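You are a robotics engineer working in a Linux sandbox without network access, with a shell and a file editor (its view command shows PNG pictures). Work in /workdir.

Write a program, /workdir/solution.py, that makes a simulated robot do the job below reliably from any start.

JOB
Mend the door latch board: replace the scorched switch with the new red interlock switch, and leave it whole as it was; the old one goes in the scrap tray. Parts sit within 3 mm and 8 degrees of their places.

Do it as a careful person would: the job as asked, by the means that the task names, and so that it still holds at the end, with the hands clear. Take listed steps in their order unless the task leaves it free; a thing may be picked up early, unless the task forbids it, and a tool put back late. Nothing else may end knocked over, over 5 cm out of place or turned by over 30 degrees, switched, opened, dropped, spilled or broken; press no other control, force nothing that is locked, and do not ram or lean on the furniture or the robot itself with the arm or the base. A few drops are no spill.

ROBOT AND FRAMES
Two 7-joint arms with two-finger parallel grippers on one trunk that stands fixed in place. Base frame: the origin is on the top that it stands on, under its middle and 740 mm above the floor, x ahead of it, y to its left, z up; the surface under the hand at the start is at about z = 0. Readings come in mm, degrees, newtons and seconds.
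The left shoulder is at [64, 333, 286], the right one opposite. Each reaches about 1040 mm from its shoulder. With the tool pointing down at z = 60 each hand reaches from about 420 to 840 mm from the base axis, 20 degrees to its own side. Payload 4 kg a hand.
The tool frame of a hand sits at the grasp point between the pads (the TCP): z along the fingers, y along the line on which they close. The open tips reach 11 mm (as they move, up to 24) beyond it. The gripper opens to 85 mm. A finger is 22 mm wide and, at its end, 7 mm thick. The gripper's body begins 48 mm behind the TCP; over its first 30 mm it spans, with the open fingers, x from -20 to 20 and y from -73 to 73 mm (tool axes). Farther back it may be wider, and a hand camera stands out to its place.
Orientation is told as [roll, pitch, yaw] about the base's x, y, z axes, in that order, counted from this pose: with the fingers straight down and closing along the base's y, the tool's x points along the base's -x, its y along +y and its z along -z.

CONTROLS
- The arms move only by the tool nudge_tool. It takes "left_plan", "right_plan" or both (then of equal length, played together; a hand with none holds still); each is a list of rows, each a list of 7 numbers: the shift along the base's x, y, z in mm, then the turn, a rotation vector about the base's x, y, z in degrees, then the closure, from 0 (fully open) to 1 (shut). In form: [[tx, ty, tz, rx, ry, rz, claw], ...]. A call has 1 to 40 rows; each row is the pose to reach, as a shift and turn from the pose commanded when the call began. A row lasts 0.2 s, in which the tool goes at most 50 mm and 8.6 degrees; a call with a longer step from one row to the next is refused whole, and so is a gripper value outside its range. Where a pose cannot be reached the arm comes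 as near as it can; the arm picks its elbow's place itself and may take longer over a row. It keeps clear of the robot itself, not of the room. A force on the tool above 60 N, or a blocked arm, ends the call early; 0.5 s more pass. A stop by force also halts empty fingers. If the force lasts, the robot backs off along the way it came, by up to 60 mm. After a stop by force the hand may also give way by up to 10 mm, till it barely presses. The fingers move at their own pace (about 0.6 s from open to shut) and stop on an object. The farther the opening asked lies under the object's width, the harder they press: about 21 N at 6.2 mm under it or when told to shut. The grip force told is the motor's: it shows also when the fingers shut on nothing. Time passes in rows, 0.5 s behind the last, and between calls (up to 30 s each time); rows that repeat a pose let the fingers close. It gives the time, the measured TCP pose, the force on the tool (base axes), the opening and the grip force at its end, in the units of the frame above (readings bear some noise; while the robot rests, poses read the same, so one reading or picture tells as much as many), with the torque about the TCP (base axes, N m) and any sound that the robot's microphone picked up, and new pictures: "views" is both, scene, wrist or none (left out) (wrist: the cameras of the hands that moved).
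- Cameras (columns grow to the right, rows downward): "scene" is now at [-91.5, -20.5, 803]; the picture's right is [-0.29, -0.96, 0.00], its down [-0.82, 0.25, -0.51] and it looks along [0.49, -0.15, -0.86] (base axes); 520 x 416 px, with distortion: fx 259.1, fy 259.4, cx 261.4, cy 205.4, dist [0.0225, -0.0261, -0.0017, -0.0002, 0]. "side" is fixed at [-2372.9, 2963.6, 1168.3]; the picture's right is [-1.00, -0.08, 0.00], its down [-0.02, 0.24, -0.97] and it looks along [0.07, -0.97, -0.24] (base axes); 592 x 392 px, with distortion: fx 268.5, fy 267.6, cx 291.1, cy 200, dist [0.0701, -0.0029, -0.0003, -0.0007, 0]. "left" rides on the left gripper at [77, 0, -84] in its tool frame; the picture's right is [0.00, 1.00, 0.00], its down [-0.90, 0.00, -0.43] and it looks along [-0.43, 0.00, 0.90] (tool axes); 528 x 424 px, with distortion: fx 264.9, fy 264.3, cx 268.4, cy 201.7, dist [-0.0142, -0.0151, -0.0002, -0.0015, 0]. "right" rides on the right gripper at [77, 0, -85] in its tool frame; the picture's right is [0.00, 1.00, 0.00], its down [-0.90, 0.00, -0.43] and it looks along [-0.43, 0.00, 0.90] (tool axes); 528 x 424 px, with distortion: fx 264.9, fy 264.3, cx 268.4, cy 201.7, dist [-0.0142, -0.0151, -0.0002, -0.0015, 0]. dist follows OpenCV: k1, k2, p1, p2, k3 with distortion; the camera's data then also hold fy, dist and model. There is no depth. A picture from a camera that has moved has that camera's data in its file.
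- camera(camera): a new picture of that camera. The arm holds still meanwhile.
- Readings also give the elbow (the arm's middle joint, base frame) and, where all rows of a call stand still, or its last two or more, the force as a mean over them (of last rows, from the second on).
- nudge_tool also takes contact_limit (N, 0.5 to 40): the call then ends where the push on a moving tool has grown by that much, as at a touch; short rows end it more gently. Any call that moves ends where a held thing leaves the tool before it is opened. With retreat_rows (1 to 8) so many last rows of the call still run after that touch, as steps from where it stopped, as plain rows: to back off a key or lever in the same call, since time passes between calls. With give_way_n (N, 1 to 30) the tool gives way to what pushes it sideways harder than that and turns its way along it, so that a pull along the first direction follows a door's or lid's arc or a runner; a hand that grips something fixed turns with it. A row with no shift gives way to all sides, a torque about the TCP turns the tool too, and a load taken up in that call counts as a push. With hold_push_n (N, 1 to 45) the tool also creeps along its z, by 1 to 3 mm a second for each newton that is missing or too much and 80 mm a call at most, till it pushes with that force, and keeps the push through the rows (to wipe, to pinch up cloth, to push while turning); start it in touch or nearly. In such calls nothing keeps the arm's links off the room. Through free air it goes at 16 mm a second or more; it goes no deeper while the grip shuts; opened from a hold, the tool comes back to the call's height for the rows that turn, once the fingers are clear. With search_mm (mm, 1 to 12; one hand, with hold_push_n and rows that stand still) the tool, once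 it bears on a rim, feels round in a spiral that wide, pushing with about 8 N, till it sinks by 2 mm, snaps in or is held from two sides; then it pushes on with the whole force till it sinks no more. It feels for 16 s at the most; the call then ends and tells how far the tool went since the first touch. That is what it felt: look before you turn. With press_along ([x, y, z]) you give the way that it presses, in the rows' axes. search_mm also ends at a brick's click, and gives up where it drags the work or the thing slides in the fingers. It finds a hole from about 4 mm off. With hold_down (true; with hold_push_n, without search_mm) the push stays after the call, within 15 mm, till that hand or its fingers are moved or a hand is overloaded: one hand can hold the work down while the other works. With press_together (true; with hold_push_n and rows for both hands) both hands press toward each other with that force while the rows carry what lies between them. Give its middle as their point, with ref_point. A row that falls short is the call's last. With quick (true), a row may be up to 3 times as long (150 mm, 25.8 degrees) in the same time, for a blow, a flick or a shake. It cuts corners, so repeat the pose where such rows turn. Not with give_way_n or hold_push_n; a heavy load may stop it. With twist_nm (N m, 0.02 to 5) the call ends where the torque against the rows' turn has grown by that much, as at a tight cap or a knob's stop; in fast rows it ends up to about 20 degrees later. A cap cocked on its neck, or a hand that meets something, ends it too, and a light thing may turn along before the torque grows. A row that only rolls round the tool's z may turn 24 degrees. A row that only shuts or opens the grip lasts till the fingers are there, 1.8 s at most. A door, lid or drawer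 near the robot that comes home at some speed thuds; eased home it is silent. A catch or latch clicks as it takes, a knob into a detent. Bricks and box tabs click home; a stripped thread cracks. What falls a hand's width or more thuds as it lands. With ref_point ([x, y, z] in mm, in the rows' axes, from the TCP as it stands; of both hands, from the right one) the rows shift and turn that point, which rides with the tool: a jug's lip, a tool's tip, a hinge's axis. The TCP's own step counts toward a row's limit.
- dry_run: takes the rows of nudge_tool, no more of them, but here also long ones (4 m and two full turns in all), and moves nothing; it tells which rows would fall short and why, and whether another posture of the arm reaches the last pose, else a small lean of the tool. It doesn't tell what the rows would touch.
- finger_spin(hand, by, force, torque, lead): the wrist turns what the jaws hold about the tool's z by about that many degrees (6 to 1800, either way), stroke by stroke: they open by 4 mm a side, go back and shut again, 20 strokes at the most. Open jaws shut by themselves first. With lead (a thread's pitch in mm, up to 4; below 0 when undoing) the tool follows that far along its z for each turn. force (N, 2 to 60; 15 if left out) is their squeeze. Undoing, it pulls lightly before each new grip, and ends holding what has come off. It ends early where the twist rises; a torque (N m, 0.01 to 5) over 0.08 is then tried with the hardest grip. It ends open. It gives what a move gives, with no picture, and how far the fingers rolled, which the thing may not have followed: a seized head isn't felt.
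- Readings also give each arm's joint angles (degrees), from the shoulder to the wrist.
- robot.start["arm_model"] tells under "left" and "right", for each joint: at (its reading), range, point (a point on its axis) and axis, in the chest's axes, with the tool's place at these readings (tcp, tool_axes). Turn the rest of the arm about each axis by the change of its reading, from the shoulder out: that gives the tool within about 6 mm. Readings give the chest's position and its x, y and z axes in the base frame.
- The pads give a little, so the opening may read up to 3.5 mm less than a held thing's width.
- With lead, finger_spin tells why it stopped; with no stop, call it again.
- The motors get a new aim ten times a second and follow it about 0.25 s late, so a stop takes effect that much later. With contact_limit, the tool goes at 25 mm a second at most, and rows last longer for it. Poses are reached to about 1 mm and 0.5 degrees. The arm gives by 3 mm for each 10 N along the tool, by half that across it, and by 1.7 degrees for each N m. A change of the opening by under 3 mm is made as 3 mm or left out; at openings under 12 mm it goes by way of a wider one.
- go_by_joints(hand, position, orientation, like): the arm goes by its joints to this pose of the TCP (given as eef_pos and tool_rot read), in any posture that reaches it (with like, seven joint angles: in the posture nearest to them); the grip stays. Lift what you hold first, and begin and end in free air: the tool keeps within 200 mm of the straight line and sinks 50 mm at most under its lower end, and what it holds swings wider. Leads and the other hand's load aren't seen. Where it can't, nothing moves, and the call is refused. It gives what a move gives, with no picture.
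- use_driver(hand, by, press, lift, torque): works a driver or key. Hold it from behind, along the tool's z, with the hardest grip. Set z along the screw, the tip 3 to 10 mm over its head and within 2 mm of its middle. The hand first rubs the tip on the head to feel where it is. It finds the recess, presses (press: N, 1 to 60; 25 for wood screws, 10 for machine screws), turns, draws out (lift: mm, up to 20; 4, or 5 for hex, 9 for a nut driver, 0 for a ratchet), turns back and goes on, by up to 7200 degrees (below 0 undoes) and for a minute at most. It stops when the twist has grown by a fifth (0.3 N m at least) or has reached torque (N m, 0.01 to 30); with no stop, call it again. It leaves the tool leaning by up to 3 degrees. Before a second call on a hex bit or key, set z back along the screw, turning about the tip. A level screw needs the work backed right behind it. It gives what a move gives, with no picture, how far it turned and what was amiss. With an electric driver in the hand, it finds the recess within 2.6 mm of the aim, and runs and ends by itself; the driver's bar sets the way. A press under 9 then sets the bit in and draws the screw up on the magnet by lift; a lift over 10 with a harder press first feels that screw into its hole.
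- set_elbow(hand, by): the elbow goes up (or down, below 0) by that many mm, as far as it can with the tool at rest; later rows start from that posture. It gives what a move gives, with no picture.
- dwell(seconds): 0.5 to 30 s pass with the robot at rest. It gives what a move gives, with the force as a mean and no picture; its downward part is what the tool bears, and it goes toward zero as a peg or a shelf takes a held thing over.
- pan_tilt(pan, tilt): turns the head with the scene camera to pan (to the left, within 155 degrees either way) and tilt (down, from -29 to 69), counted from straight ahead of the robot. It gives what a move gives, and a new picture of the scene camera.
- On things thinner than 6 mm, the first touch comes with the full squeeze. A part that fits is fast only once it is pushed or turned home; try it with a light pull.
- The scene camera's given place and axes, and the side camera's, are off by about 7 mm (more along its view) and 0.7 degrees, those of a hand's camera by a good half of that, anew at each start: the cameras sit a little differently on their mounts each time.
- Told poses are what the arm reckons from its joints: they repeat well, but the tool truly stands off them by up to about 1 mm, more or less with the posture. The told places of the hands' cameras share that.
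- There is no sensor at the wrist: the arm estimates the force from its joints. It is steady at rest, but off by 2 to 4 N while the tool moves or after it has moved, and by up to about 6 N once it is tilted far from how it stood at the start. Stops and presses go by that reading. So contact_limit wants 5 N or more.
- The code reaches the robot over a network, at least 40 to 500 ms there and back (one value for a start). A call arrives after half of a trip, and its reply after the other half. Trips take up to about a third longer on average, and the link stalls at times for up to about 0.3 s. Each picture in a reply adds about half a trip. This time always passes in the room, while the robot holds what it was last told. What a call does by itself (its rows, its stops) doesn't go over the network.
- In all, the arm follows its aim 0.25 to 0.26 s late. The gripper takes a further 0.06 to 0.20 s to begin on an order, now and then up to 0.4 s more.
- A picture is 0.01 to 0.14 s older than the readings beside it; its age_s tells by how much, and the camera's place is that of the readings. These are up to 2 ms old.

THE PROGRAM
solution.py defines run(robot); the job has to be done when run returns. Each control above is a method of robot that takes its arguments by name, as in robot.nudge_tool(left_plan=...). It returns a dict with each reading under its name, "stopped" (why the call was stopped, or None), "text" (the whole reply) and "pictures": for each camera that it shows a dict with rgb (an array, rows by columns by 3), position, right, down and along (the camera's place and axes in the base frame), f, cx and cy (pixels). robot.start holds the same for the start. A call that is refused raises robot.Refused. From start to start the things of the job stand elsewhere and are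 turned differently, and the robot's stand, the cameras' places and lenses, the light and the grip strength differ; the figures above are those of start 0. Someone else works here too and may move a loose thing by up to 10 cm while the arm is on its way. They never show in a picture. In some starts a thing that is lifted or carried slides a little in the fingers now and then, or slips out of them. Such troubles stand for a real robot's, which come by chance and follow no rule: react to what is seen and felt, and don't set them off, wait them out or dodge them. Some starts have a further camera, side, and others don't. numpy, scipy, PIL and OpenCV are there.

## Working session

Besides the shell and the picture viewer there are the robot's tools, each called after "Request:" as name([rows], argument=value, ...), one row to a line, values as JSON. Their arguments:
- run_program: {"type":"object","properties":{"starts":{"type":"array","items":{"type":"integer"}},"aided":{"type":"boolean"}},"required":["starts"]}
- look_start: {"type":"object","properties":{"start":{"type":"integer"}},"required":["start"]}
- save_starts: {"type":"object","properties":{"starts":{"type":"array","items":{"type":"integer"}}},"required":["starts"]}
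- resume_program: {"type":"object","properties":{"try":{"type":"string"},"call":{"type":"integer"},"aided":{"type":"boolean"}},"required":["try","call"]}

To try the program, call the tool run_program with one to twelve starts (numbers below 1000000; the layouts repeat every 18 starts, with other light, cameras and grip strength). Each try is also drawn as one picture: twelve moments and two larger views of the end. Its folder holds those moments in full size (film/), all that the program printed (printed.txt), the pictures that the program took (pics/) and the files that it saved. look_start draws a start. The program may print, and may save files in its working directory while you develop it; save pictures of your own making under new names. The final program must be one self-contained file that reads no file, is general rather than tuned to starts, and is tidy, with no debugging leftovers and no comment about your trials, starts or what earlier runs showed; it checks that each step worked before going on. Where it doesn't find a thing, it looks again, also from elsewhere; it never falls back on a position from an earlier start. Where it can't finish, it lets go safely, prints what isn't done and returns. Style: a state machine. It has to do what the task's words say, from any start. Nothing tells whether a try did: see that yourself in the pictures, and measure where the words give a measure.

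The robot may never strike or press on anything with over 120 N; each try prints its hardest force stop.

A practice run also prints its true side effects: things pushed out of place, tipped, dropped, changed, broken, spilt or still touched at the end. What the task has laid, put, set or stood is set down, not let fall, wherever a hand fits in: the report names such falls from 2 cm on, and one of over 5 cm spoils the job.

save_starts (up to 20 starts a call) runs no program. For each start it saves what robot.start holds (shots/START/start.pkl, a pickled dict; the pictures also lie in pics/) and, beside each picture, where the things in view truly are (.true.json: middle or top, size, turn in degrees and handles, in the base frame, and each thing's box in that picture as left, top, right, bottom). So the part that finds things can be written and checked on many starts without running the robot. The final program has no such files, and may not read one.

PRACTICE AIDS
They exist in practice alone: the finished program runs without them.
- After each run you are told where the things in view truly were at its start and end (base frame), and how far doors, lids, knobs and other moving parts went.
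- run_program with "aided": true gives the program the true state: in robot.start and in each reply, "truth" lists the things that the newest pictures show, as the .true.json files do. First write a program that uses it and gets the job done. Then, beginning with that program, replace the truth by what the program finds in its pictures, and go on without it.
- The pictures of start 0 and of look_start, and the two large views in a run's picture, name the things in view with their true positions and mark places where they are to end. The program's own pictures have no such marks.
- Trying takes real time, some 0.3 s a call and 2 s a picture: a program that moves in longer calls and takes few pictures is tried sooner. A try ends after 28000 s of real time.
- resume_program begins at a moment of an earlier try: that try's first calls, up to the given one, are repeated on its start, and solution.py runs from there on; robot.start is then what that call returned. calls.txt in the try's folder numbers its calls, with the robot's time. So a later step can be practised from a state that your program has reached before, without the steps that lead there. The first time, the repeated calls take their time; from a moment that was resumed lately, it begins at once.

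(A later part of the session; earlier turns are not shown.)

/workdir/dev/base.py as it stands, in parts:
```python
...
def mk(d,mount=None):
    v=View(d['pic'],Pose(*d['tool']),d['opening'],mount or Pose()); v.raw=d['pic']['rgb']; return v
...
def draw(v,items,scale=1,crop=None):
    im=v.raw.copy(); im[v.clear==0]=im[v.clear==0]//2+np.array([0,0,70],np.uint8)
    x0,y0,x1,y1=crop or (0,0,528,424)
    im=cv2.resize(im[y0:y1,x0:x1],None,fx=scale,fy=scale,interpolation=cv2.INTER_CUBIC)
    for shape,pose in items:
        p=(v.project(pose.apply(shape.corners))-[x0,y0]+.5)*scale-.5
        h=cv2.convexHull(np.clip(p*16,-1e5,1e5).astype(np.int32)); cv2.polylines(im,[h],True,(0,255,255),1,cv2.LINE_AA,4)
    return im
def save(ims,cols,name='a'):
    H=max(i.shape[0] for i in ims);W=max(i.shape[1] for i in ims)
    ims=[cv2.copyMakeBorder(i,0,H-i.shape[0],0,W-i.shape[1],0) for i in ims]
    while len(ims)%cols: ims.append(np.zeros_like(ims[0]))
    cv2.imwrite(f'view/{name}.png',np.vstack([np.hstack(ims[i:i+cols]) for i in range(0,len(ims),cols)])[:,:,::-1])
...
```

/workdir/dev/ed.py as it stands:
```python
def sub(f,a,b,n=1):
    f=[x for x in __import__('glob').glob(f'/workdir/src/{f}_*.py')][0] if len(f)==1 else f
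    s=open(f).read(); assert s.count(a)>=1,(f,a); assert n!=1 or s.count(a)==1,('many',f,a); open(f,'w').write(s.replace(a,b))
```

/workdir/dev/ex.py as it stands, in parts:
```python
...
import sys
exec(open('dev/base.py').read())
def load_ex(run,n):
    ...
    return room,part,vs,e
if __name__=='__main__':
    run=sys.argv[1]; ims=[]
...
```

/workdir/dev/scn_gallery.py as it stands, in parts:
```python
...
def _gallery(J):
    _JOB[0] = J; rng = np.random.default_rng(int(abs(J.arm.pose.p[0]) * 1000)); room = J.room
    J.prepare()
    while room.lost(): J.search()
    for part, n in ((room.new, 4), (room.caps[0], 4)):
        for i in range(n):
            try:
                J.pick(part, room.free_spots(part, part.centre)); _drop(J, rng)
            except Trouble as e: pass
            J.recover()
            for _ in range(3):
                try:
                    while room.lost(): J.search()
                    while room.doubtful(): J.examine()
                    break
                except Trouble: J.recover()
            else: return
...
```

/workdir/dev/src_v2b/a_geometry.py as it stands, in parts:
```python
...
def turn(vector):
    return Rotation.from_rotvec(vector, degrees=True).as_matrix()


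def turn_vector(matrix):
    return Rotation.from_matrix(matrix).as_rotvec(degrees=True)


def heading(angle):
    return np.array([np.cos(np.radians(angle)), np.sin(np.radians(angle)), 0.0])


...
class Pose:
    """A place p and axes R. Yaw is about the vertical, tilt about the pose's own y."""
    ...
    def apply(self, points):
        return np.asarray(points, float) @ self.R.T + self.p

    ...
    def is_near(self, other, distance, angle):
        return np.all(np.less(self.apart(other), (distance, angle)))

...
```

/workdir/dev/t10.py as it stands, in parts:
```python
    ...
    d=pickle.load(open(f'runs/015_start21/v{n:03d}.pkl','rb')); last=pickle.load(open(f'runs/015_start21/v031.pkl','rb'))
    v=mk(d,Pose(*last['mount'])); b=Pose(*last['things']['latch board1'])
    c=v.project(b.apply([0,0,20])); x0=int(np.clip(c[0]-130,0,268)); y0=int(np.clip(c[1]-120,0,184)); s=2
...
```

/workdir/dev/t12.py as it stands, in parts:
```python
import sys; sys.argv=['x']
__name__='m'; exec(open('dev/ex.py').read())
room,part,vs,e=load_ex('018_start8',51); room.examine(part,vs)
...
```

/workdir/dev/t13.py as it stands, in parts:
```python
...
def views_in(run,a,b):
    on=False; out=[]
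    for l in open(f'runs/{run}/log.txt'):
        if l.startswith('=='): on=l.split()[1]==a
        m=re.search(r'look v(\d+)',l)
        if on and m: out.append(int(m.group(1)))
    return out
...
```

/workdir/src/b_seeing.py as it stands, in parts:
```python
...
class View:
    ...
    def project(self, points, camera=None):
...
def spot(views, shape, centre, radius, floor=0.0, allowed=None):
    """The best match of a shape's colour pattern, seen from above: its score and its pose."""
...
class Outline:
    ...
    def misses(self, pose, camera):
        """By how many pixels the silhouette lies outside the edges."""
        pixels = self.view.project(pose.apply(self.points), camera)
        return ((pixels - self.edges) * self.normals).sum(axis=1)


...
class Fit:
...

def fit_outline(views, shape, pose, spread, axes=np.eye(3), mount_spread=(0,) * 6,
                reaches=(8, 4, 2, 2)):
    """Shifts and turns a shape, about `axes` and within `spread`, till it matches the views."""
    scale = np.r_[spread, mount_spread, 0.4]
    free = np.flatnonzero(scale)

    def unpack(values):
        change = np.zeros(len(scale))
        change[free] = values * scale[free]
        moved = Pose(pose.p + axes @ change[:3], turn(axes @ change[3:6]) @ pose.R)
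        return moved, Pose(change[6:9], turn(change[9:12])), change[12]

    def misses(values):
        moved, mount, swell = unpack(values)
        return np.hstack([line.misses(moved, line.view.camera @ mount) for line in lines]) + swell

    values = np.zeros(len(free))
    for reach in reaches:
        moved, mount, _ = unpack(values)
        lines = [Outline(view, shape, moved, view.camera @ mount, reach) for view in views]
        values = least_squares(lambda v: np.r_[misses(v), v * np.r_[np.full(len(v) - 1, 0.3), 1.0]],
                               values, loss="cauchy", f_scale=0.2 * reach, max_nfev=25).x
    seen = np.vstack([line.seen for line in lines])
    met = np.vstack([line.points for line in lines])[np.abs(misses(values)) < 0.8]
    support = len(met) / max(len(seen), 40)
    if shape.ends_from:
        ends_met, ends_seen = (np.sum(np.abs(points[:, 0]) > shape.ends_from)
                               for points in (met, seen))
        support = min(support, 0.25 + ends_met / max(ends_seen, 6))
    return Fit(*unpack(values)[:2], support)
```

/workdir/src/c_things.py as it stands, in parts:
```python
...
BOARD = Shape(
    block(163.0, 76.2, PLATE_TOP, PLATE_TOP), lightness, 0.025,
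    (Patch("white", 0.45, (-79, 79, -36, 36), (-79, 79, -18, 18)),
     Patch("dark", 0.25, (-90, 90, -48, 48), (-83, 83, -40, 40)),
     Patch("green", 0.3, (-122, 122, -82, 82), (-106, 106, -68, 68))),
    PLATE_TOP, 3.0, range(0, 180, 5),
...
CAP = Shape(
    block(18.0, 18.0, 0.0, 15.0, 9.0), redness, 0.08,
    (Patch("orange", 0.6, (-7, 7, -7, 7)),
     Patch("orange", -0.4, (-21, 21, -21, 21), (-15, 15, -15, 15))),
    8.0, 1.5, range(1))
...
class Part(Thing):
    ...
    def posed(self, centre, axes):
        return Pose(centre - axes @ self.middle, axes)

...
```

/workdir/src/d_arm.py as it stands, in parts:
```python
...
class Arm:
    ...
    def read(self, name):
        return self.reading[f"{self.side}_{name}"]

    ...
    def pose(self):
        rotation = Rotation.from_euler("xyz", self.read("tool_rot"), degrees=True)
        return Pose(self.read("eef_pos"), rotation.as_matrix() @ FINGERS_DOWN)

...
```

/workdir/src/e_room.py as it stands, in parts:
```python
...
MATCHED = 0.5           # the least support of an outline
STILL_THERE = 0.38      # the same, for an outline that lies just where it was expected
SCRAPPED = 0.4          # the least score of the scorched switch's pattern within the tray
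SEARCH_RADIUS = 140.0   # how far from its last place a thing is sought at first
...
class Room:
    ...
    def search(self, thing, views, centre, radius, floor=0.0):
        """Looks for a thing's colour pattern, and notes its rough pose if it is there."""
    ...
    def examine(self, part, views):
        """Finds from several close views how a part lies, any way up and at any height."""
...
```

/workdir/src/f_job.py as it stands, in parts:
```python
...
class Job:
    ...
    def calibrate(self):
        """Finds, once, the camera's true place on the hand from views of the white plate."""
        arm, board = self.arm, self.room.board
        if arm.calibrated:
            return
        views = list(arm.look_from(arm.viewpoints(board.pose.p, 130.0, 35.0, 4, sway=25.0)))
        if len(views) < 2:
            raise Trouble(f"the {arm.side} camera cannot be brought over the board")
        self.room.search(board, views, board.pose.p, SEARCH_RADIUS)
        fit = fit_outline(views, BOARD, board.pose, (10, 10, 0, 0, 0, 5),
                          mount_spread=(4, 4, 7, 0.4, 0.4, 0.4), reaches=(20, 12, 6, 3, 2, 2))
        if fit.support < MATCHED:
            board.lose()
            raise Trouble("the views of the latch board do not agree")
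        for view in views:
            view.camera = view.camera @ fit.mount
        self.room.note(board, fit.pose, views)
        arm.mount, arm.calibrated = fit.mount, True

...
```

View /workdir/view/a.png

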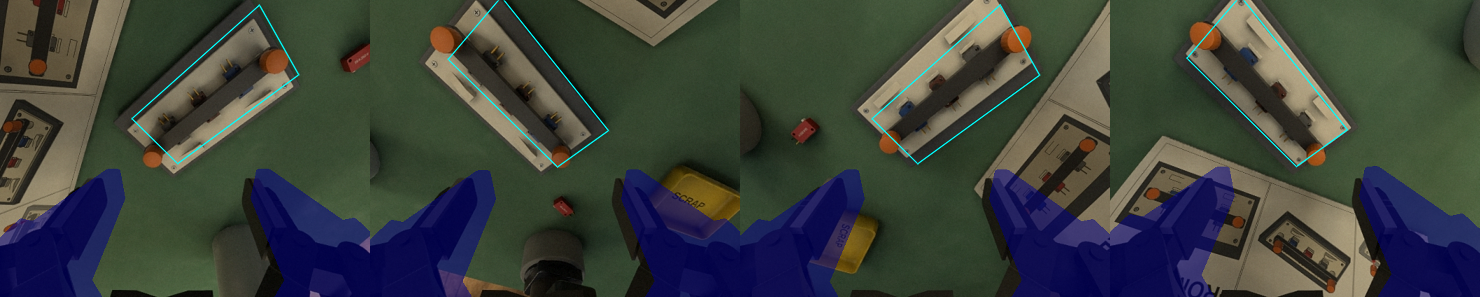

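```bash
cd /workdir; nproc; cat > dev/cal.py <<'EOF'
import os; os.environ['OMP_NUM_THREADS']=os.environ['OPENBLAS_NUM_THREADS']='1'
exec(open('dev/base.py').read())
import re,inspect,multiprocessing as mp
cv2.setNumThreads(1)
src=open('src/b_seeing.py').read(); src=src[src.index('def fit_outline'):]
a=src.index('        values = least_squares'); b=src.index('    seen = np.vstack')
irls='''        for _ in range(3):
            weights = 1.0 / np.hypot(1.0, misses(values) / (0.2 * reach))
            values = least_squares(lambda v: np.r_[weights * misses(v), v * np.r_[np.full(len(v) - 1, 0.3), 1.0]], values, max_nfev=2, method="lm").x
'''
soft='''        c = 0.2 * reach
        sf = lambda m: np.sign(m) * c * np.sqrt(np.log1p((m / c) ** 2))
        values = least_squares(lambda v: np.r_[sf(misses(v)), v * np.r_[np.full(len(v) - 1, 0.3), 1.0]], values, max_nfev=25).x
'''
exec((src[:a]+irls+src[b:]).replace('fit_outline','fit_irls')); exec((src[:a]+soft+src[b:]).replace('fit_outline','fit_soft'))
cases=[]
for r in sorted(glob.glob('runs/03[156]_*')):
    L=open(r+'/log.txt').read().split('\n')
    for i,l in enumerate(L):
        if 'fit BOARD' in l and 'mount' in l:
            k=0
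            while 'spot' in L[i-1-k]: k+=1
            n=int(re.search(r'v(\d+)',L[i-1-k]).group(1)); cases.append((r,n,k))
def one(j):
    r,n,k=cases[j]; rng=np.random.default_rng(j)
    ds=[pickle.load(open(f'{r}/v{m:03d}.pkl','rb')) for m in range(n-k+1,n+1)]
    out=[]
    for extra in (0,5,9):
        ang=rng.uniform(0,360); vs=[mk(d,Pose(extra*heading(ang)+[0,0,rng.normal()*extra/2])) for d in ds]
        p0=Pose(*ds[-1]['things']['latch board1'])
        ms=[spot([v],BOARD,p0.p,40.) for v in vs]; best=max(ms,key=first)[1]
        mean=Pose(np.mean([m[1].p for m in ms],axis=0),best.R); row=[]
        for f,p in ((fit_outline,best),(fit_outline,mean),(fit_soft,mean),(fit_irls,mean)):
            t=time.process_time(); x=f(vs,BOARD,p,(10,10,0,0,0,5),mount_spread=(4,4,7,.4,.4,.4),reaches=(20,12,6,3,2,2))
            row.append((x.support,np.linalg.norm(turn_vector(x.mount.R)),time.process_time()-t))
        out.append(row)
    return out
if __name__=='__main__':
    with mp.Pool(os.cpu_count()) as P: R=np.array(P.map(one,range(len(cases))))
    print(len(cases),[c[2] for c in cases])
    for e in range(3): print('extra',e,'bad',((R[:,e,:,0]<.8)|(R[:,e,:,1]>2)).sum(0),'sup',np.median(R[:,e,:,0],0),'rot',np.median(R[:,e,:,1],0),R[:,e,:,1].max(0),'t',R[:,e,:,2].mean(0))
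EOF
time timeout 560 python3 dev/cal.py
```

```text
2
40 [4, 4, 4, 4, 4, 4, 4, 4, 4, 4, 4, 4, 4, 4, 4, 4, 4, 4, 4, 4, 4, 4, 4, 4, 4, 4, 4, 4, 4, 4, 4, 4, 4, 4, 4, 4, 4, 4, 4, 4]
extra 0 bad [1 0 0 0] sup [0.93 0.93 0.92 0.93] rot [0.45 0.45 0.45 0.45] [13.01  0.84  0.84  0.83] t [0.21 0.21 0.23 0.23]
extra 1 bad [25 25 25 25] sup [0.78 0.78 0.78 0.77] rot [1.04 1.03 0.97 0.99] [4.82 4.74 2.55 2.56] t [0.27 0.27 0.38 0.22]
extra 2 bad [37 36 36 36] sup [0.65 0.69 0.69 0.65] rot [1.99 1.92 1.94 1.92] [28.33  6.99  5.91  5.79] t [0.31 0.29 0.41 0.22]
real	1m55.221s
user	3m44.030s
sys	0m0.836s
```

```bash
cd /workdir; sed -i 's/ang=rng.uniform(0,360); vs=\[mk(d,Pose(extra\*heading(ang)+\[0,0,rng.normal()\*extra\/2\])) for d in ds\]/off=Pose(extra*heading(rng.uniform(0,360))+[0,0,rng.normal()*extra\/2]); vs=[mk(d,off) for d in ds]/; s/for extra in (0,5,9)/for extra in (5,9,13)/' dev/cal.py; time timeout 560 python3 dev/cal.py
```

```text
40 [4, 4, 4, 4, 4, 4, 4, 4, 4, 4, 4, 4, 4, 4, 4, 4, 4, 4, 4, 4, 4, 4, 4, 4, 4, 4, 4, 4, 4, 4, 4, 4, 4, 4, 4, 4, 4, 4, 4, 4]
extra 0 bad [0 0 0 0] sup [0.93 0.93 0.93 0.93] rot [0.46 0.46 0.45 0.45] [0.84 0.84 0.83 0.84] t [0.21 0.21 0.23 0.22]
extra 1 bad [2 0 0 1] sup [0.92 0.93 0.92 0.92] rot [0.45 0.46 0.45 0.46] [0.84 0.84 0.83 5.8 ] t [0.23 0.22 0.24 0.22]
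extra 2 bad [17  2  0  5] sup [0.9  0.93 0.93 0.92] rot [0.53 0.46 0.45 0.48] [17.48 14.25  0.83  7.01] t [0.26 0.23 0.26 0.22]
real	1m42.662s
user	3m21.974s
sys	0m0.686s
```

```bash
cd /workdir; cp src/b_seeing.py /tmp/b_old.py; cat > /tmp/e.py <<'EOF'
exec(open('dev/ed.py').read())
sub('b','''    values = np.zeros(len(free))
    for reach in reaches:
''','''    def residuals(values):
        return np.r_[softened(misses(values), 0.2 * reach), 0.3 * values[:-1], values[-1]]

    values = np.zeros(len(free))
    for reach in reaches:
''')
sub('b','''        values = least_squares(lambda v: np.r_[misses(v), v * np.r_[np.full(len(v) - 1, 0.3), 1.0]],
                               values, loss="cauchy", f_scale=0.2 * reach, max_nfev=25).x
''','''        values = least_squares(residuals, values, max_nfev=25).x
''')
sub('b','''def fit_outline(''','''def softened(misses, scale):
    """Misses that hardly grow beyond `scale`, so that stray edges count for little."""
    return np.sign(misses) * scale * np.sqrt(np.log1p((misses / scale) ** 2))


def fit_outline(''')
sub('f','''        self.room.search(board, views, board.pose.p, SEARCH_RADIUS)
        fit = fit_outline(views, BOARD, board.pose, (10, 10, 0, 0, 0, 5),
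                          mount_spread=(4, 4, 7, 0.4, 0.4, 0.4), reaches=(20, 12, 6, 3, 2, 2))
        if fit.support < MATCHED:
''','''        places = []
        for view in views:
            self.room.search(board, [view], board.pose.p, SEARCH_RADIUS)
            places.append(board.pose.p)
        guess = Pose(np.mean(places, axis=0), board.pose.R)
        fit = fit_outline(views, BOARD, guess, (10, 10, 0, 0, 0, 5),
                          mount_spread=(4, 4, 7, 0.4, 0.4, 0.4), reaches=(20, 12, 6, 3, 2, 2))
        if fit.support < WELL_MATCHED or not fit.mount.is_near(Pose(), 30.0, 2.5):
''')
sub('e','''STILL_THERE = 0.38 ''','''WELL_MATCHED = 0.7      # the same, for one on which a camera is calibrated
STILL_THERE = 0.38 ''')
EOF
python3 /tmp/e.py; cat > dev/exall.py <<'EOF'
import os; os.environ['OMP_NUM_THREADS']=os.environ['OPENBLAS_NUM_THREADS']='1'
_n=__name__; __name__='x'; exec(open('dev/ex.py').read()); __name__=_n
import multiprocessing as mp
cv2.setNumThreads(1)
new_fit=fit_outline
s=open('/tmp/b_old.py').read(); exec(s[s.index('def fit_outline'):]); old_fit=fit_outline
cases=[(f.split('/')[1],int(f[-7:-4])) for f in sorted(glob.glob('runs/03[0-3]*/ex*.pkl')+glob.glob('runs/029*/ex*.pkl'))]
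def one(c):
    global fit_outline
    out=[]
    for f in (old_fit,new_fit):
        fit_outline=f
        room,part,vs,e=load_ex(*c); t0=time.process_time()
        tr=[x for x in e['truth'] or [] if x['name']==part.name and 'centre' in x]
        if not tr: return None
        try:
            room.examine(part,vs); t=min(tr,key=lambda x:np.linalg.norm(part.centre-x['centre']))
            out.append((np.linalg.norm(part.centre-t['centre']),abs(np.degrees(np.arccos(np.clip(part.pose.R[2,2],-1,1)))-t['tilt']),time.process_time()-t0))
        except Trouble: out.append((99,99,time.process_time()-t0))
    return c,part.name,out
if __name__=='__main__':
    with mp.Pool(2) as P: R=[r for r in P.map(one,cases[::int(sys.argv[1])]) if r]
    A=np.array([r[2] for r in R]); print(len(R),'median',np.median(A,0))
    for c,n,o in R:
        if any(x[0]>(5.5 if 'switch' in n else 3) or x[1]>15 for x in o): print(c,n,np.round(o,1).tolist())
EOF
ls runs/03[0-3]*/ex*.pkl runs/029*/ex*.pkl | wc -l; time timeout 570 python3 dev/exall.py 1
```

```text
168
168 median [[1.28 0.   1.53]
 [1.28 0.   1.94]]
('029_start10', 84) red interlock switch [[5.5, 2.4, 2.4], [5.5, 2.6, 3.2]]
('029_start9', 27) scorched switch [[4.5, 114.2, 2.5], [4.5, 114.3, 3.3]]
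('029_start9', 33) scorched switch [[5.8, 72.3, 2.5], [99.0, 99.0, 3.3]]
('029_start9', 39) scorched switch [[99.0, 99.0, 2.8], [4.8, 6.0, 3.5]]
('029_start9', 44) scorched switch [[4.8, 103.5, 2.6], [4.8, 103.6, 3.3]]
('030_start12', 33) scorched switch [[5.6, 0.0, 2.2], [5.6, 0.0, 3.3]]
('030_start14', 54) retainer cap [[1.1, 96.8, 1.2], [1.0, 95.9, 1.6]]
('030_start9', 27) scorched switch [[4.5, 118.4, 2.5], [4.5, 118.5, 3.4]]
('032_start15', 22) retainer cap [[99.0, 99.0, 1.1], [99.0, 99.0, 1.5]]
('032_start3', 46) retainer cap [[99.0, 99.0, 1.3], [99.0, 99.0, 1.5]]
('032_start9', 15) retainer cap [[1.4, 66.7, 1.5], [1.4, 66.8, 2.2]]
('032_start9', 21) retainer cap [[2.7, 70.7, 1.7], [2.6, 70.5, 2.3]]
('032_start9', 51) retainer cap [[99.0, 99.0, 1.5], [99.0, 99.0, 2.0]]
('032_start9', 56) retainer cap [[1.3, 74.0, 1.4], [1.2, 73.9, 2.0]]
('032_start9', 70) retainer cap [[1.1, 20.3, 1.5], [99.0, 99.0, 2.2]]
('032_start9', 80) retainer cap [[99.0, 99.0, 1.6], [99.0, 99.0, 2.0]]
('032_start9', 85) retainer cap [[99.0, 99.0, 1.5], [99.0, 99.0, 2.1]]
('032_start9', 90) retainer cap [[99.0, 99.0, 1.7], [99.0, 99.0, 2.0]]
('032_start9', 95) retainer cap [[2.3, 0.0, 1.5], [1.9, 18.4, 1.9]]
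('032_start9', 118) keeper bar [[1.2, 28.1, 1.5], [1.2, 27.2, 1.7]]
('032_start9', 126) keeper bar [[3.1, 88.0, 1.5], [3.1, 88.2, 1.7]]
('033_start3', 27) scorched switch [[4.2, 97.7, 2.6], [4.2, 97.4, 3.5]]
real	5m53.407s
user	10m59.887s
sys	0m2.591s
```

```bash
cd /workdir; grep "mount" runs/032_start9/log.txt | cut -c1-160; python3 dev/ex.py 032_start9 15 51 126 | cut -c1-200
```

```text
    fit BOARD [228.52 189.06   0.  ] y-53.8 t-0.0 d=[4.23 2.74 0.  ] dy=1.23 sup=0.93 mount [ 1.98  7.49 11.1 ] [ 0.46 -0.6   1.28]
15 retainer cap [143.81 146.    10.09] [ 0.11 -0.38 -0.92] [([143.0, 146.0, 9.0], 90), ([273.0, 137.0, 47.0], 0)]
the retainer cap cannot be made out
51 retainer cap [167.02 109.18   8.92] [-0.  1. -0.] [([166.0, 109.0, 9.0], 90), ([273.0, 137.0, 47.0], 0)]
126 keeper bar [ 428.1  -131.07    4.03] [-0.   -1.    0.03] [([428.0, -134.0, 5.0], 0)]
```

View /workdir/view/a.png

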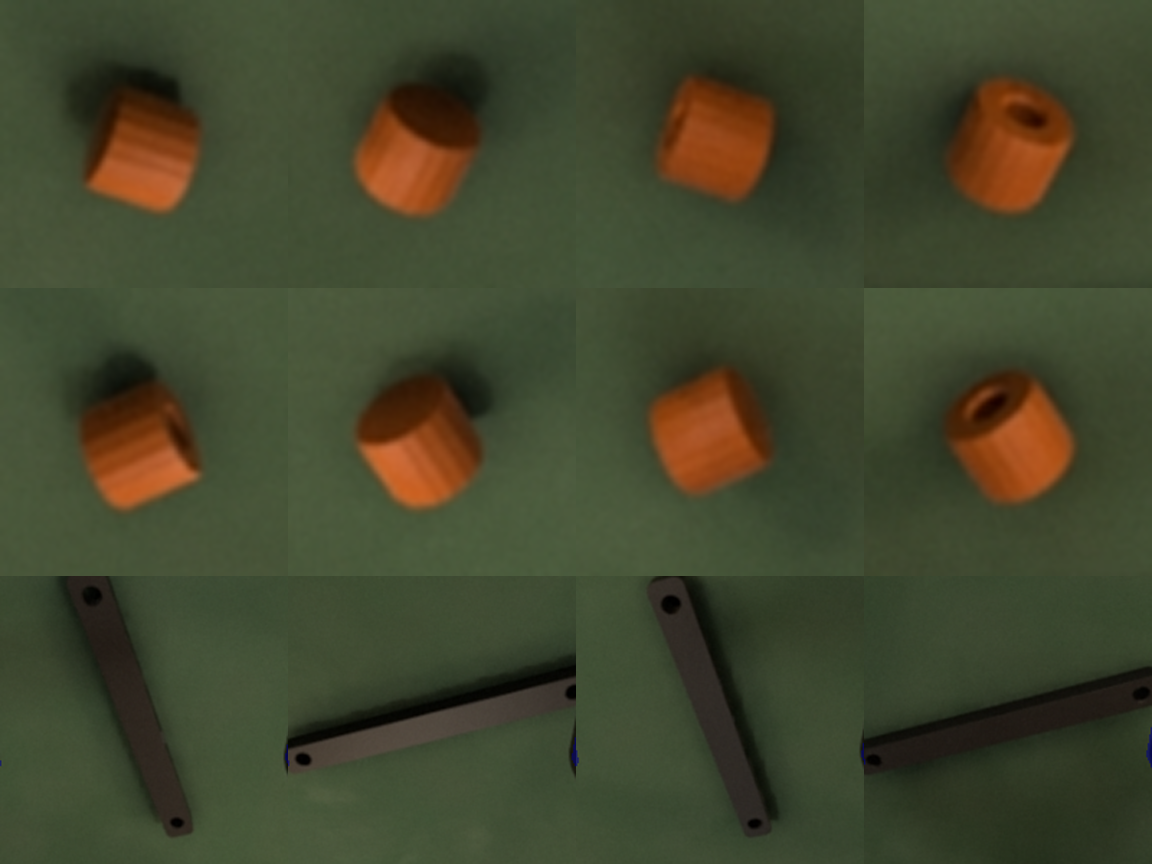

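```bash
cd /workdir; cat > /tmp/t.py <<'EOF'
__name__='x'; exec(open('dev/ex.py').read())
r='032_start9'
ds=[pickle.load(open(f'runs/{r}/v{m:03d}.pkl','rb')) for m in range(5,9)]
vs=[mk(d) for d in ds]; p0=Pose(*ds[-1]['things']['latch board1'])
print([(v.tool.p.round(),round(v.tool.yaw)) for v in vs])
ms=[spot([v],BOARD,p0.p,40.) for v in vs]; mean=Pose(np.mean([m[1].p for m in ms],axis=0),ms[-1][1].R)
x=fit_outline(vs,BOARD,mean,(10,10,0,0,0,5),mount_spread=(4,4,7,.4,.4,.4),reaches=(20,12,6,3,2,2))
print(x.pose.p,x.pose.yaw,x.mount.p,turn_vector(x.mount.R),x.support)
_fo=fit_outline; S=[]
def fit_outline(*a,**k):
    f=_fo(*a,**k); S.append(round(f.support,2)); return f
for n in (15,21,51,56,70,80,118,126):
  for new in (0,1):
    room,part,vs,e=load_ex(r,n); S.clear()
    if new: vs=[mk(pickle.load(open(f'runs/{r}/v{k:03d}.pkl','rb')),x.mount) for k in range(n-e['count']+1,n+1)]
    try: room.examine(part,vs)
    except Trouble as t: print(t)
    print(n,new,part.name,part.centre,part.pose.R[2],S)
EOF
python3 /tmp/t.py
```

```text
[(array([230., 229., 131.]), -243), (array([205., 148., 130.]), -152), (array([218., 143., 130.]), -63), (array([244., 225., 130.]), 28)]
[228.51 189.08   0.  ] -233.59037973891023 [ 1.52  7.12 10.81] [ 0.36 -0.44  1.15] 0.9311797752808989
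15 0 retainer cap [143.81 146.    10.09] [ 0.11 -0.38 -0.92] [0.43, 0.44, 0.43, 0.43, 0.37, 0.36, 0.4, 0.35]
15 1 retainer cap [143.71 146.    10.06] [ 0.33 -0.21 -0.92] [0.44, 0.43, 0.44, 0.44, 0.37, 0.34, 0.42, 0.37]
21 0 retainer cap [142.39 148.46   9.71] [-0.03  0.33 -0.94] [0.45, 0.43, 0.43, 0.45, 0.36, 0.36, 0.36, 0.33]
21 1 retainer cap [142.48 148.38   9.77] [-0.03  0.33 -0.94] [0.48, 0.47, 0.48, 0.48, 0.37, 0.36, 0.37, 0.34]
the retainer cap cannot be made out
51 0 retainer cap [167.02 109.18   8.92] [-0.  1. -0.] [0.38, 0.38, 0.38, 0.39, 0.33, 0.3, 0.33, 0.36]
the retainer cap cannot be made out
51 1 retainer cap [167.02 109.18   8.92] [-0.  1. -0.] [0.4, 0.39, 0.39, 0.39, 0.36, 0.31, 0.33, 0.38]
56 0 retainer cap [165.69 109.93   9.76] [ 0.27  0.04 -0.96] [0.42, 0.42, 0.43, 0.42, 0.37, 0.36, 0.34, 0.38]
56 1 retainer cap [165.71 109.98   9.89] [ 0.18 -0.19 -0.97] [0.45, 0.46, 0.45, 0.45, 0.4, 0.36, 0.36, 0.42]
the retainer cap cannot be made out
70 0 retainer cap [327.29 289.55   9.67] [ 0.   -0.28  0.96] [0.39, 0.4, 0.4, 0.39, 0.37, 0.36, 0.37, 0.29]
70 1 retainer cap [325.49 287.23   7.5 ] [0. 0. 1.] [0.45, 0.46, 0.45, 0.45, 0.38, 0.38, 0.38, 0.35]
the retainer cap cannot be made out
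80 0 retainer cap [306.99  69.72   7.83] [0.02 0.03 1.  ] [0.37, 0.37, 0.37, 0.37, 0.33, 0.29, 0.37, 0.31]
80 1 retainer cap [310.17  67.15   7.5 ] [0. 0. 1.] [0.43, 0.43, 0.43, 0.43, 0.35, 0.29, 0.37, 0.33]
118 0 keeper bar [334.21 -87.52   6.04] [-0.   -0.46  0.89] [np.float64(0.48), np.float64(0.45)]
118 1 keeper bar [334.18 -87.53   6.03] [-0.   -0.44  0.9 ] [np.float64(0.48), np.float64(0.45)]
126 0 keeper bar [ 428.1  -131.07    4.03] [-0.   -1.    0.03] [np.float64(0.45), np.float64(0.51)]
126 1 keeper bar [ 428.09 -131.02    4.16] [-0.   -1.    0.03] [np.float64(0.47), 0.59]
```

```bash
cd /workdir; cat > /tmp/t2.py <<'EOF'
__name__='x'; exec(open('dev/ex.py').read())
r='032_start9'; ims=[]
room,part,vs,e=load_ex(r,15)
room.examine(part,vs)
for v in vs:
    c=v.project(part.centre).astype(int); h=24
    ims.append(draw(v,[(CAP,part.pose)],6,(c[0]-h,c[1]-h,c[0]+h,c[1]+h)))
    f=fit_outline([v],CAP,part.posed(part.centre*[1,1,0]+[0,0,9],turn(np.array([0,0,0.]))@part.pose.R),(5,5,0,30,30,30)); print(v.tool.p,round(v.tool.yaw),f.pose.apply(part.middle),f.support)
save(ims,4)
import re
print([l[:110] for l in open(f'runs/{r}/log.txt') if 'fit BOARD' in l][1:14])
EOF
python3 /tmp/t2.py | sed "s/', '/\n/g"
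```

```text
[169.1 111.6  81.6] -235 [143.03 147.44   8.87] 0.592964824120603
[179.9 174.1  81.6] -145 [144.18 149.29   9.78] 0.6180904522613065
[116.9 185.   82.6] -55 [141.63 146.42  10.36] 0.8391959798994975
[106.2 122.3  82. ] 35 [144.33 145.4    9.56] 0.8140703517587939
['    fit BOARD [226.94 189.1    0.  ] y-53.8 t-0.0 d=[-1.58  0.05  0.  ] dy=-0.04 sup=0.94\n
    fit BOARD [226.8  189.13   0.  ] y-53.8 t-0.0 d=[-0.14  0.03  0.  ] dy=-0.01 sup=0.92\n
    fit BOARD [229.76 188.93   0.  ] y-53.8 t-0.0 d=[ 2.96 -0.2   0.  ] dy=0.00 sup=0.93\n
    fit BOARD [229.93 188.99   0.  ] y-53.8 t-0.0 d=[0.17 0.06 0.  ] dy=0.01 sup=0.93\n
    fit BOARD [228.25 188.1    0.  ] y-53.7 t-0.0 d=[-1.69 -0.88  0.  ] dy=0.08 sup=0.89\n
    fit BOARD [228.31 187.99   0.  ] y-53.7 t-0.0 d=[ 0.06 -0.12  0.  ] dy=0.05 sup=0.88\n
    fit BOARD [227.92 189.51   0.  ] y-53.6 t-0.0 d=[-0.4   1.52  0.  ] dy=0.06 sup=0.96\n
    fit BOARD [227.76 189.04   0.  ] y-53.5 t-0.0 d=[-0.16 -0.47  0.  ] dy=0.09 sup=0.73\n
    fit BOARD [228.23 189.48   0.  ] y-53.7 t-0.0 d=[0.47 0.44 0.  ] dy=-0.16 sup=0.93\n
    fit BOARD [228.08 189.79   0.  ] y-53.5 t-0.0 d=[-0.15  0.31  0.  ] dy=0.15 sup=0.76\n
    fit BOARD [227.82 189.74   0.  ] y-53.6 t-0.0 d=[-0.26 -0.05  0.  ] dy=-0.07 sup=0.96\n
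    fit BOARD [228.35 189.98   0.  ] y-53.8 t-0.0 d=[0.53 0.24 0.  ] dy=-0.18 sup=1.00\n
    fit BOARD [228.16 189.99   0.  ] y-53.8 t-0.0 d=[-0.19  0.01  0.  ] dy=0.03 sup=1.00\n']
```

View /workdir/view/a.png

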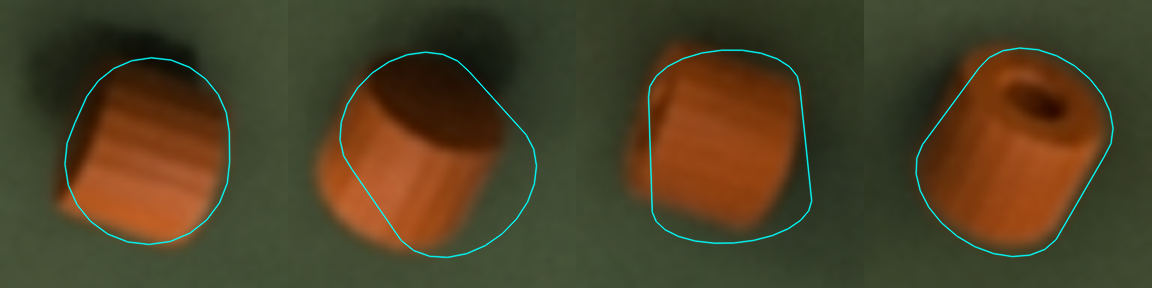

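```bash
cd /workdir; cat > dev/cal2.py <<'EOF'
import os; os.environ['OMP_NUM_THREADS']=os.environ['OPENBLAS_NUM_THREADS']='1'
exec(open('dev/base.py').read())
import re,multiprocessing as mp
cv2.setNumThreads(1)
SP=[(.4,.4,.4),(.1,.1,.1),(.05,.05,.05),(.025,.025,.025),(.012,.012,.012),(0,0,0)]
YAW={}
cases=[]
for r in sorted(glob.glob('runs/03[0-356]_*')):
    L=open(r+'/log.txt').read().split('\n')
    for i,l in enumerate(L):
        if 'fit BOARD' in l and 'mount' in l:
            k=0
            while 'spot' in L[i-1-k]: k+=1
            n=int(re.search(r'v(\d+)',L[i-1-k]).group(1)); side=L[i-1-k].split()[2]
            later=[]
            for j in range(i+1,len(L)):
                if 'fit BOARD' in L[j] and 'mount' not in L[j] and 'look' in L[j-1] and side in L[j-1] and float(L[j].split('sup=')[1])>.8:
                    later.append(int(re.search(r'v(\d+)',L[j-1]).group(1)))
            if k>=3 and len(later)>=8: cases.append((r,n,k,later[::2][:10]))
def one(c):
    r,n,k,later=c
    ld=lambda m: pickle.load(open(f'{r}/v{m:03d}.pkl','rb'))
    ds=[ld(m) for m in range(n-k+1,n+1)]; vs=[mk(d) for d in ds]; p0=Pose(*ds[-1]['things']['latch board1'])
    ms=[spot([v],BOARD,p0.p,40.) for v in vs]; mean=Pose(np.mean([m[1].p for m in ms],axis=0),p0.R)
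    lv=[mk(ld(m)) for m in later]; cams=[v.camera for v in lv]; out=[]
    for sp in SP:
        x=fit_outline(vs,BOARD,mean,(10,10,0,0,0,5),mount_spread=(4,4,7,*sp),reaches=(20,12,6,3,2,2))
        fs=[]
        for v,cam in zip(lv,cams):
            v.camera=cam@x.mount; fs.append(fit_outline([v],BOARD,x.pose,(5,5,0,0,0,4)))
        P=np.array([f.pose.p for f in fs]); 
        out.append((np.sqrt(((P-P.mean(0))**2).sum(1).mean()),x.support,np.mean([f.support for f in fs]),x.pose.yaw%180))
    return out
if __name__=='__main__':
    with mp.Pool(2) as P: R=np.array(P.map(one,cases))
    pickle.dump((cases,R),open('/tmp/cal2.pkl','wb'))
    lay=np.array([int(c[0].split('start')[1])%18 for c in cases]); dy=R[:,:,3].copy()
    for l in set(lay): dy[lay==l]-=np.median(R[lay==l][:,2:5,3])
    print(len(cases))
    for i,sp in enumerate(SP): print(sp,'scatter mean %.2f p90 %.2f max %.2f'%(R[:,i,0].mean(),np.percentile(R[:,i,0],90),R[:,i,0].max()),'sup mean %.3f min %.2f later %.3f'%(R[:,i,1].mean(),R[:,i,1].min(),R[:,i,2].mean()),'yaw sd %.2f max %.2f'%(dy[:,i].std(),abs(dy[:,i]).max()))
EOF
time timeout 570 python3 dev/cal2.py
```

```text
46
(0.4, 0.4, 0.4) scatter mean 0.33 p90 0.46 max 1.04 sup mean 0.921 min 0.89 later 0.923 yaw sd 0.26 max 1.18
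(0.1, 0.1, 0.1) scatter mean 0.30 p90 0.43 max 0.51 sup mean 0.921 min 0.90 later 0.924 yaw sd 0.16 max 0.48
(0.05, 0.05, 0.05) scatter mean 0.30 p90 0.44 max 0.51 sup mean 0.920 min 0.89 later 0.923 yaw sd 0.12 max 0.28
(0.025, 0.025, 0.025) scatter mean 0.34 p90 0.47 max 0.62 sup mean 0.914 min 0.87 later 0.922 yaw sd 0.16 max 0.42
(0.012, 0.012, 0.012) scatter mean 0.36 p90 0.48 max 0.72 sup mean 0.909 min 0.84 later 0.921 yaw sd 0.19 max 0.51
(0, 0, 0) scatter mean 0.37 p90 0.50 max 0.75 sup mean 0.907 min 0.81 later 0.920 yaw sd 0.21 max 0.54
real	1m28.982s
user	2m49.361s
sys	0m1.034s
```

```bash
cd /workdir && cat build.sh && grep -n "mount_spread" src/*.py && wc -l src/*.py && cat dev/ed.py
```

```text
#!/bin/bash
cd /workdir; cat src/[a-z]_*.py > solution.py
[ "$1" = final ] || cat dev/debug.py >> solution.py
[ -f dev/scn_$1.py ] && cat dev/scn_$1.py >> solution.py
python3 -m py_compile solution.py && wc -l solution.py
src/b_seeing.py:211:def fit_outline(views, shape, pose, spread, axes=np.eye(3), mount_spread=(0,) * 6,
src/b_seeing.py:214:    scale = np.r_[spread, mount_spread, 0.4]
src/f_job.py:305:                          mount_spread=(4, 4, 7, 0.4, 0.4, 0.4), reaches=(20, 12, 6, 3, 2, 2))
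  123 src/a_geometry.py
  242 src/b_seeing.py
  319 src/c_things.py
  380 src/d_arm.py
  213 src/e_room.py
  567 src/f_job.py
 1844 total
def sub(f,a,b,n=1):
    f=[x for x in __import__('glob').glob(f'/workdir/src/{f}_*.py')][0] if len(f)==1 else f
    s=open(f).read(); assert s.count(a)>=1,(f,a); assert n!=1 or s.count(a)==1,('many',f,a); open(f,'w').write(s.replace(a,b))
```

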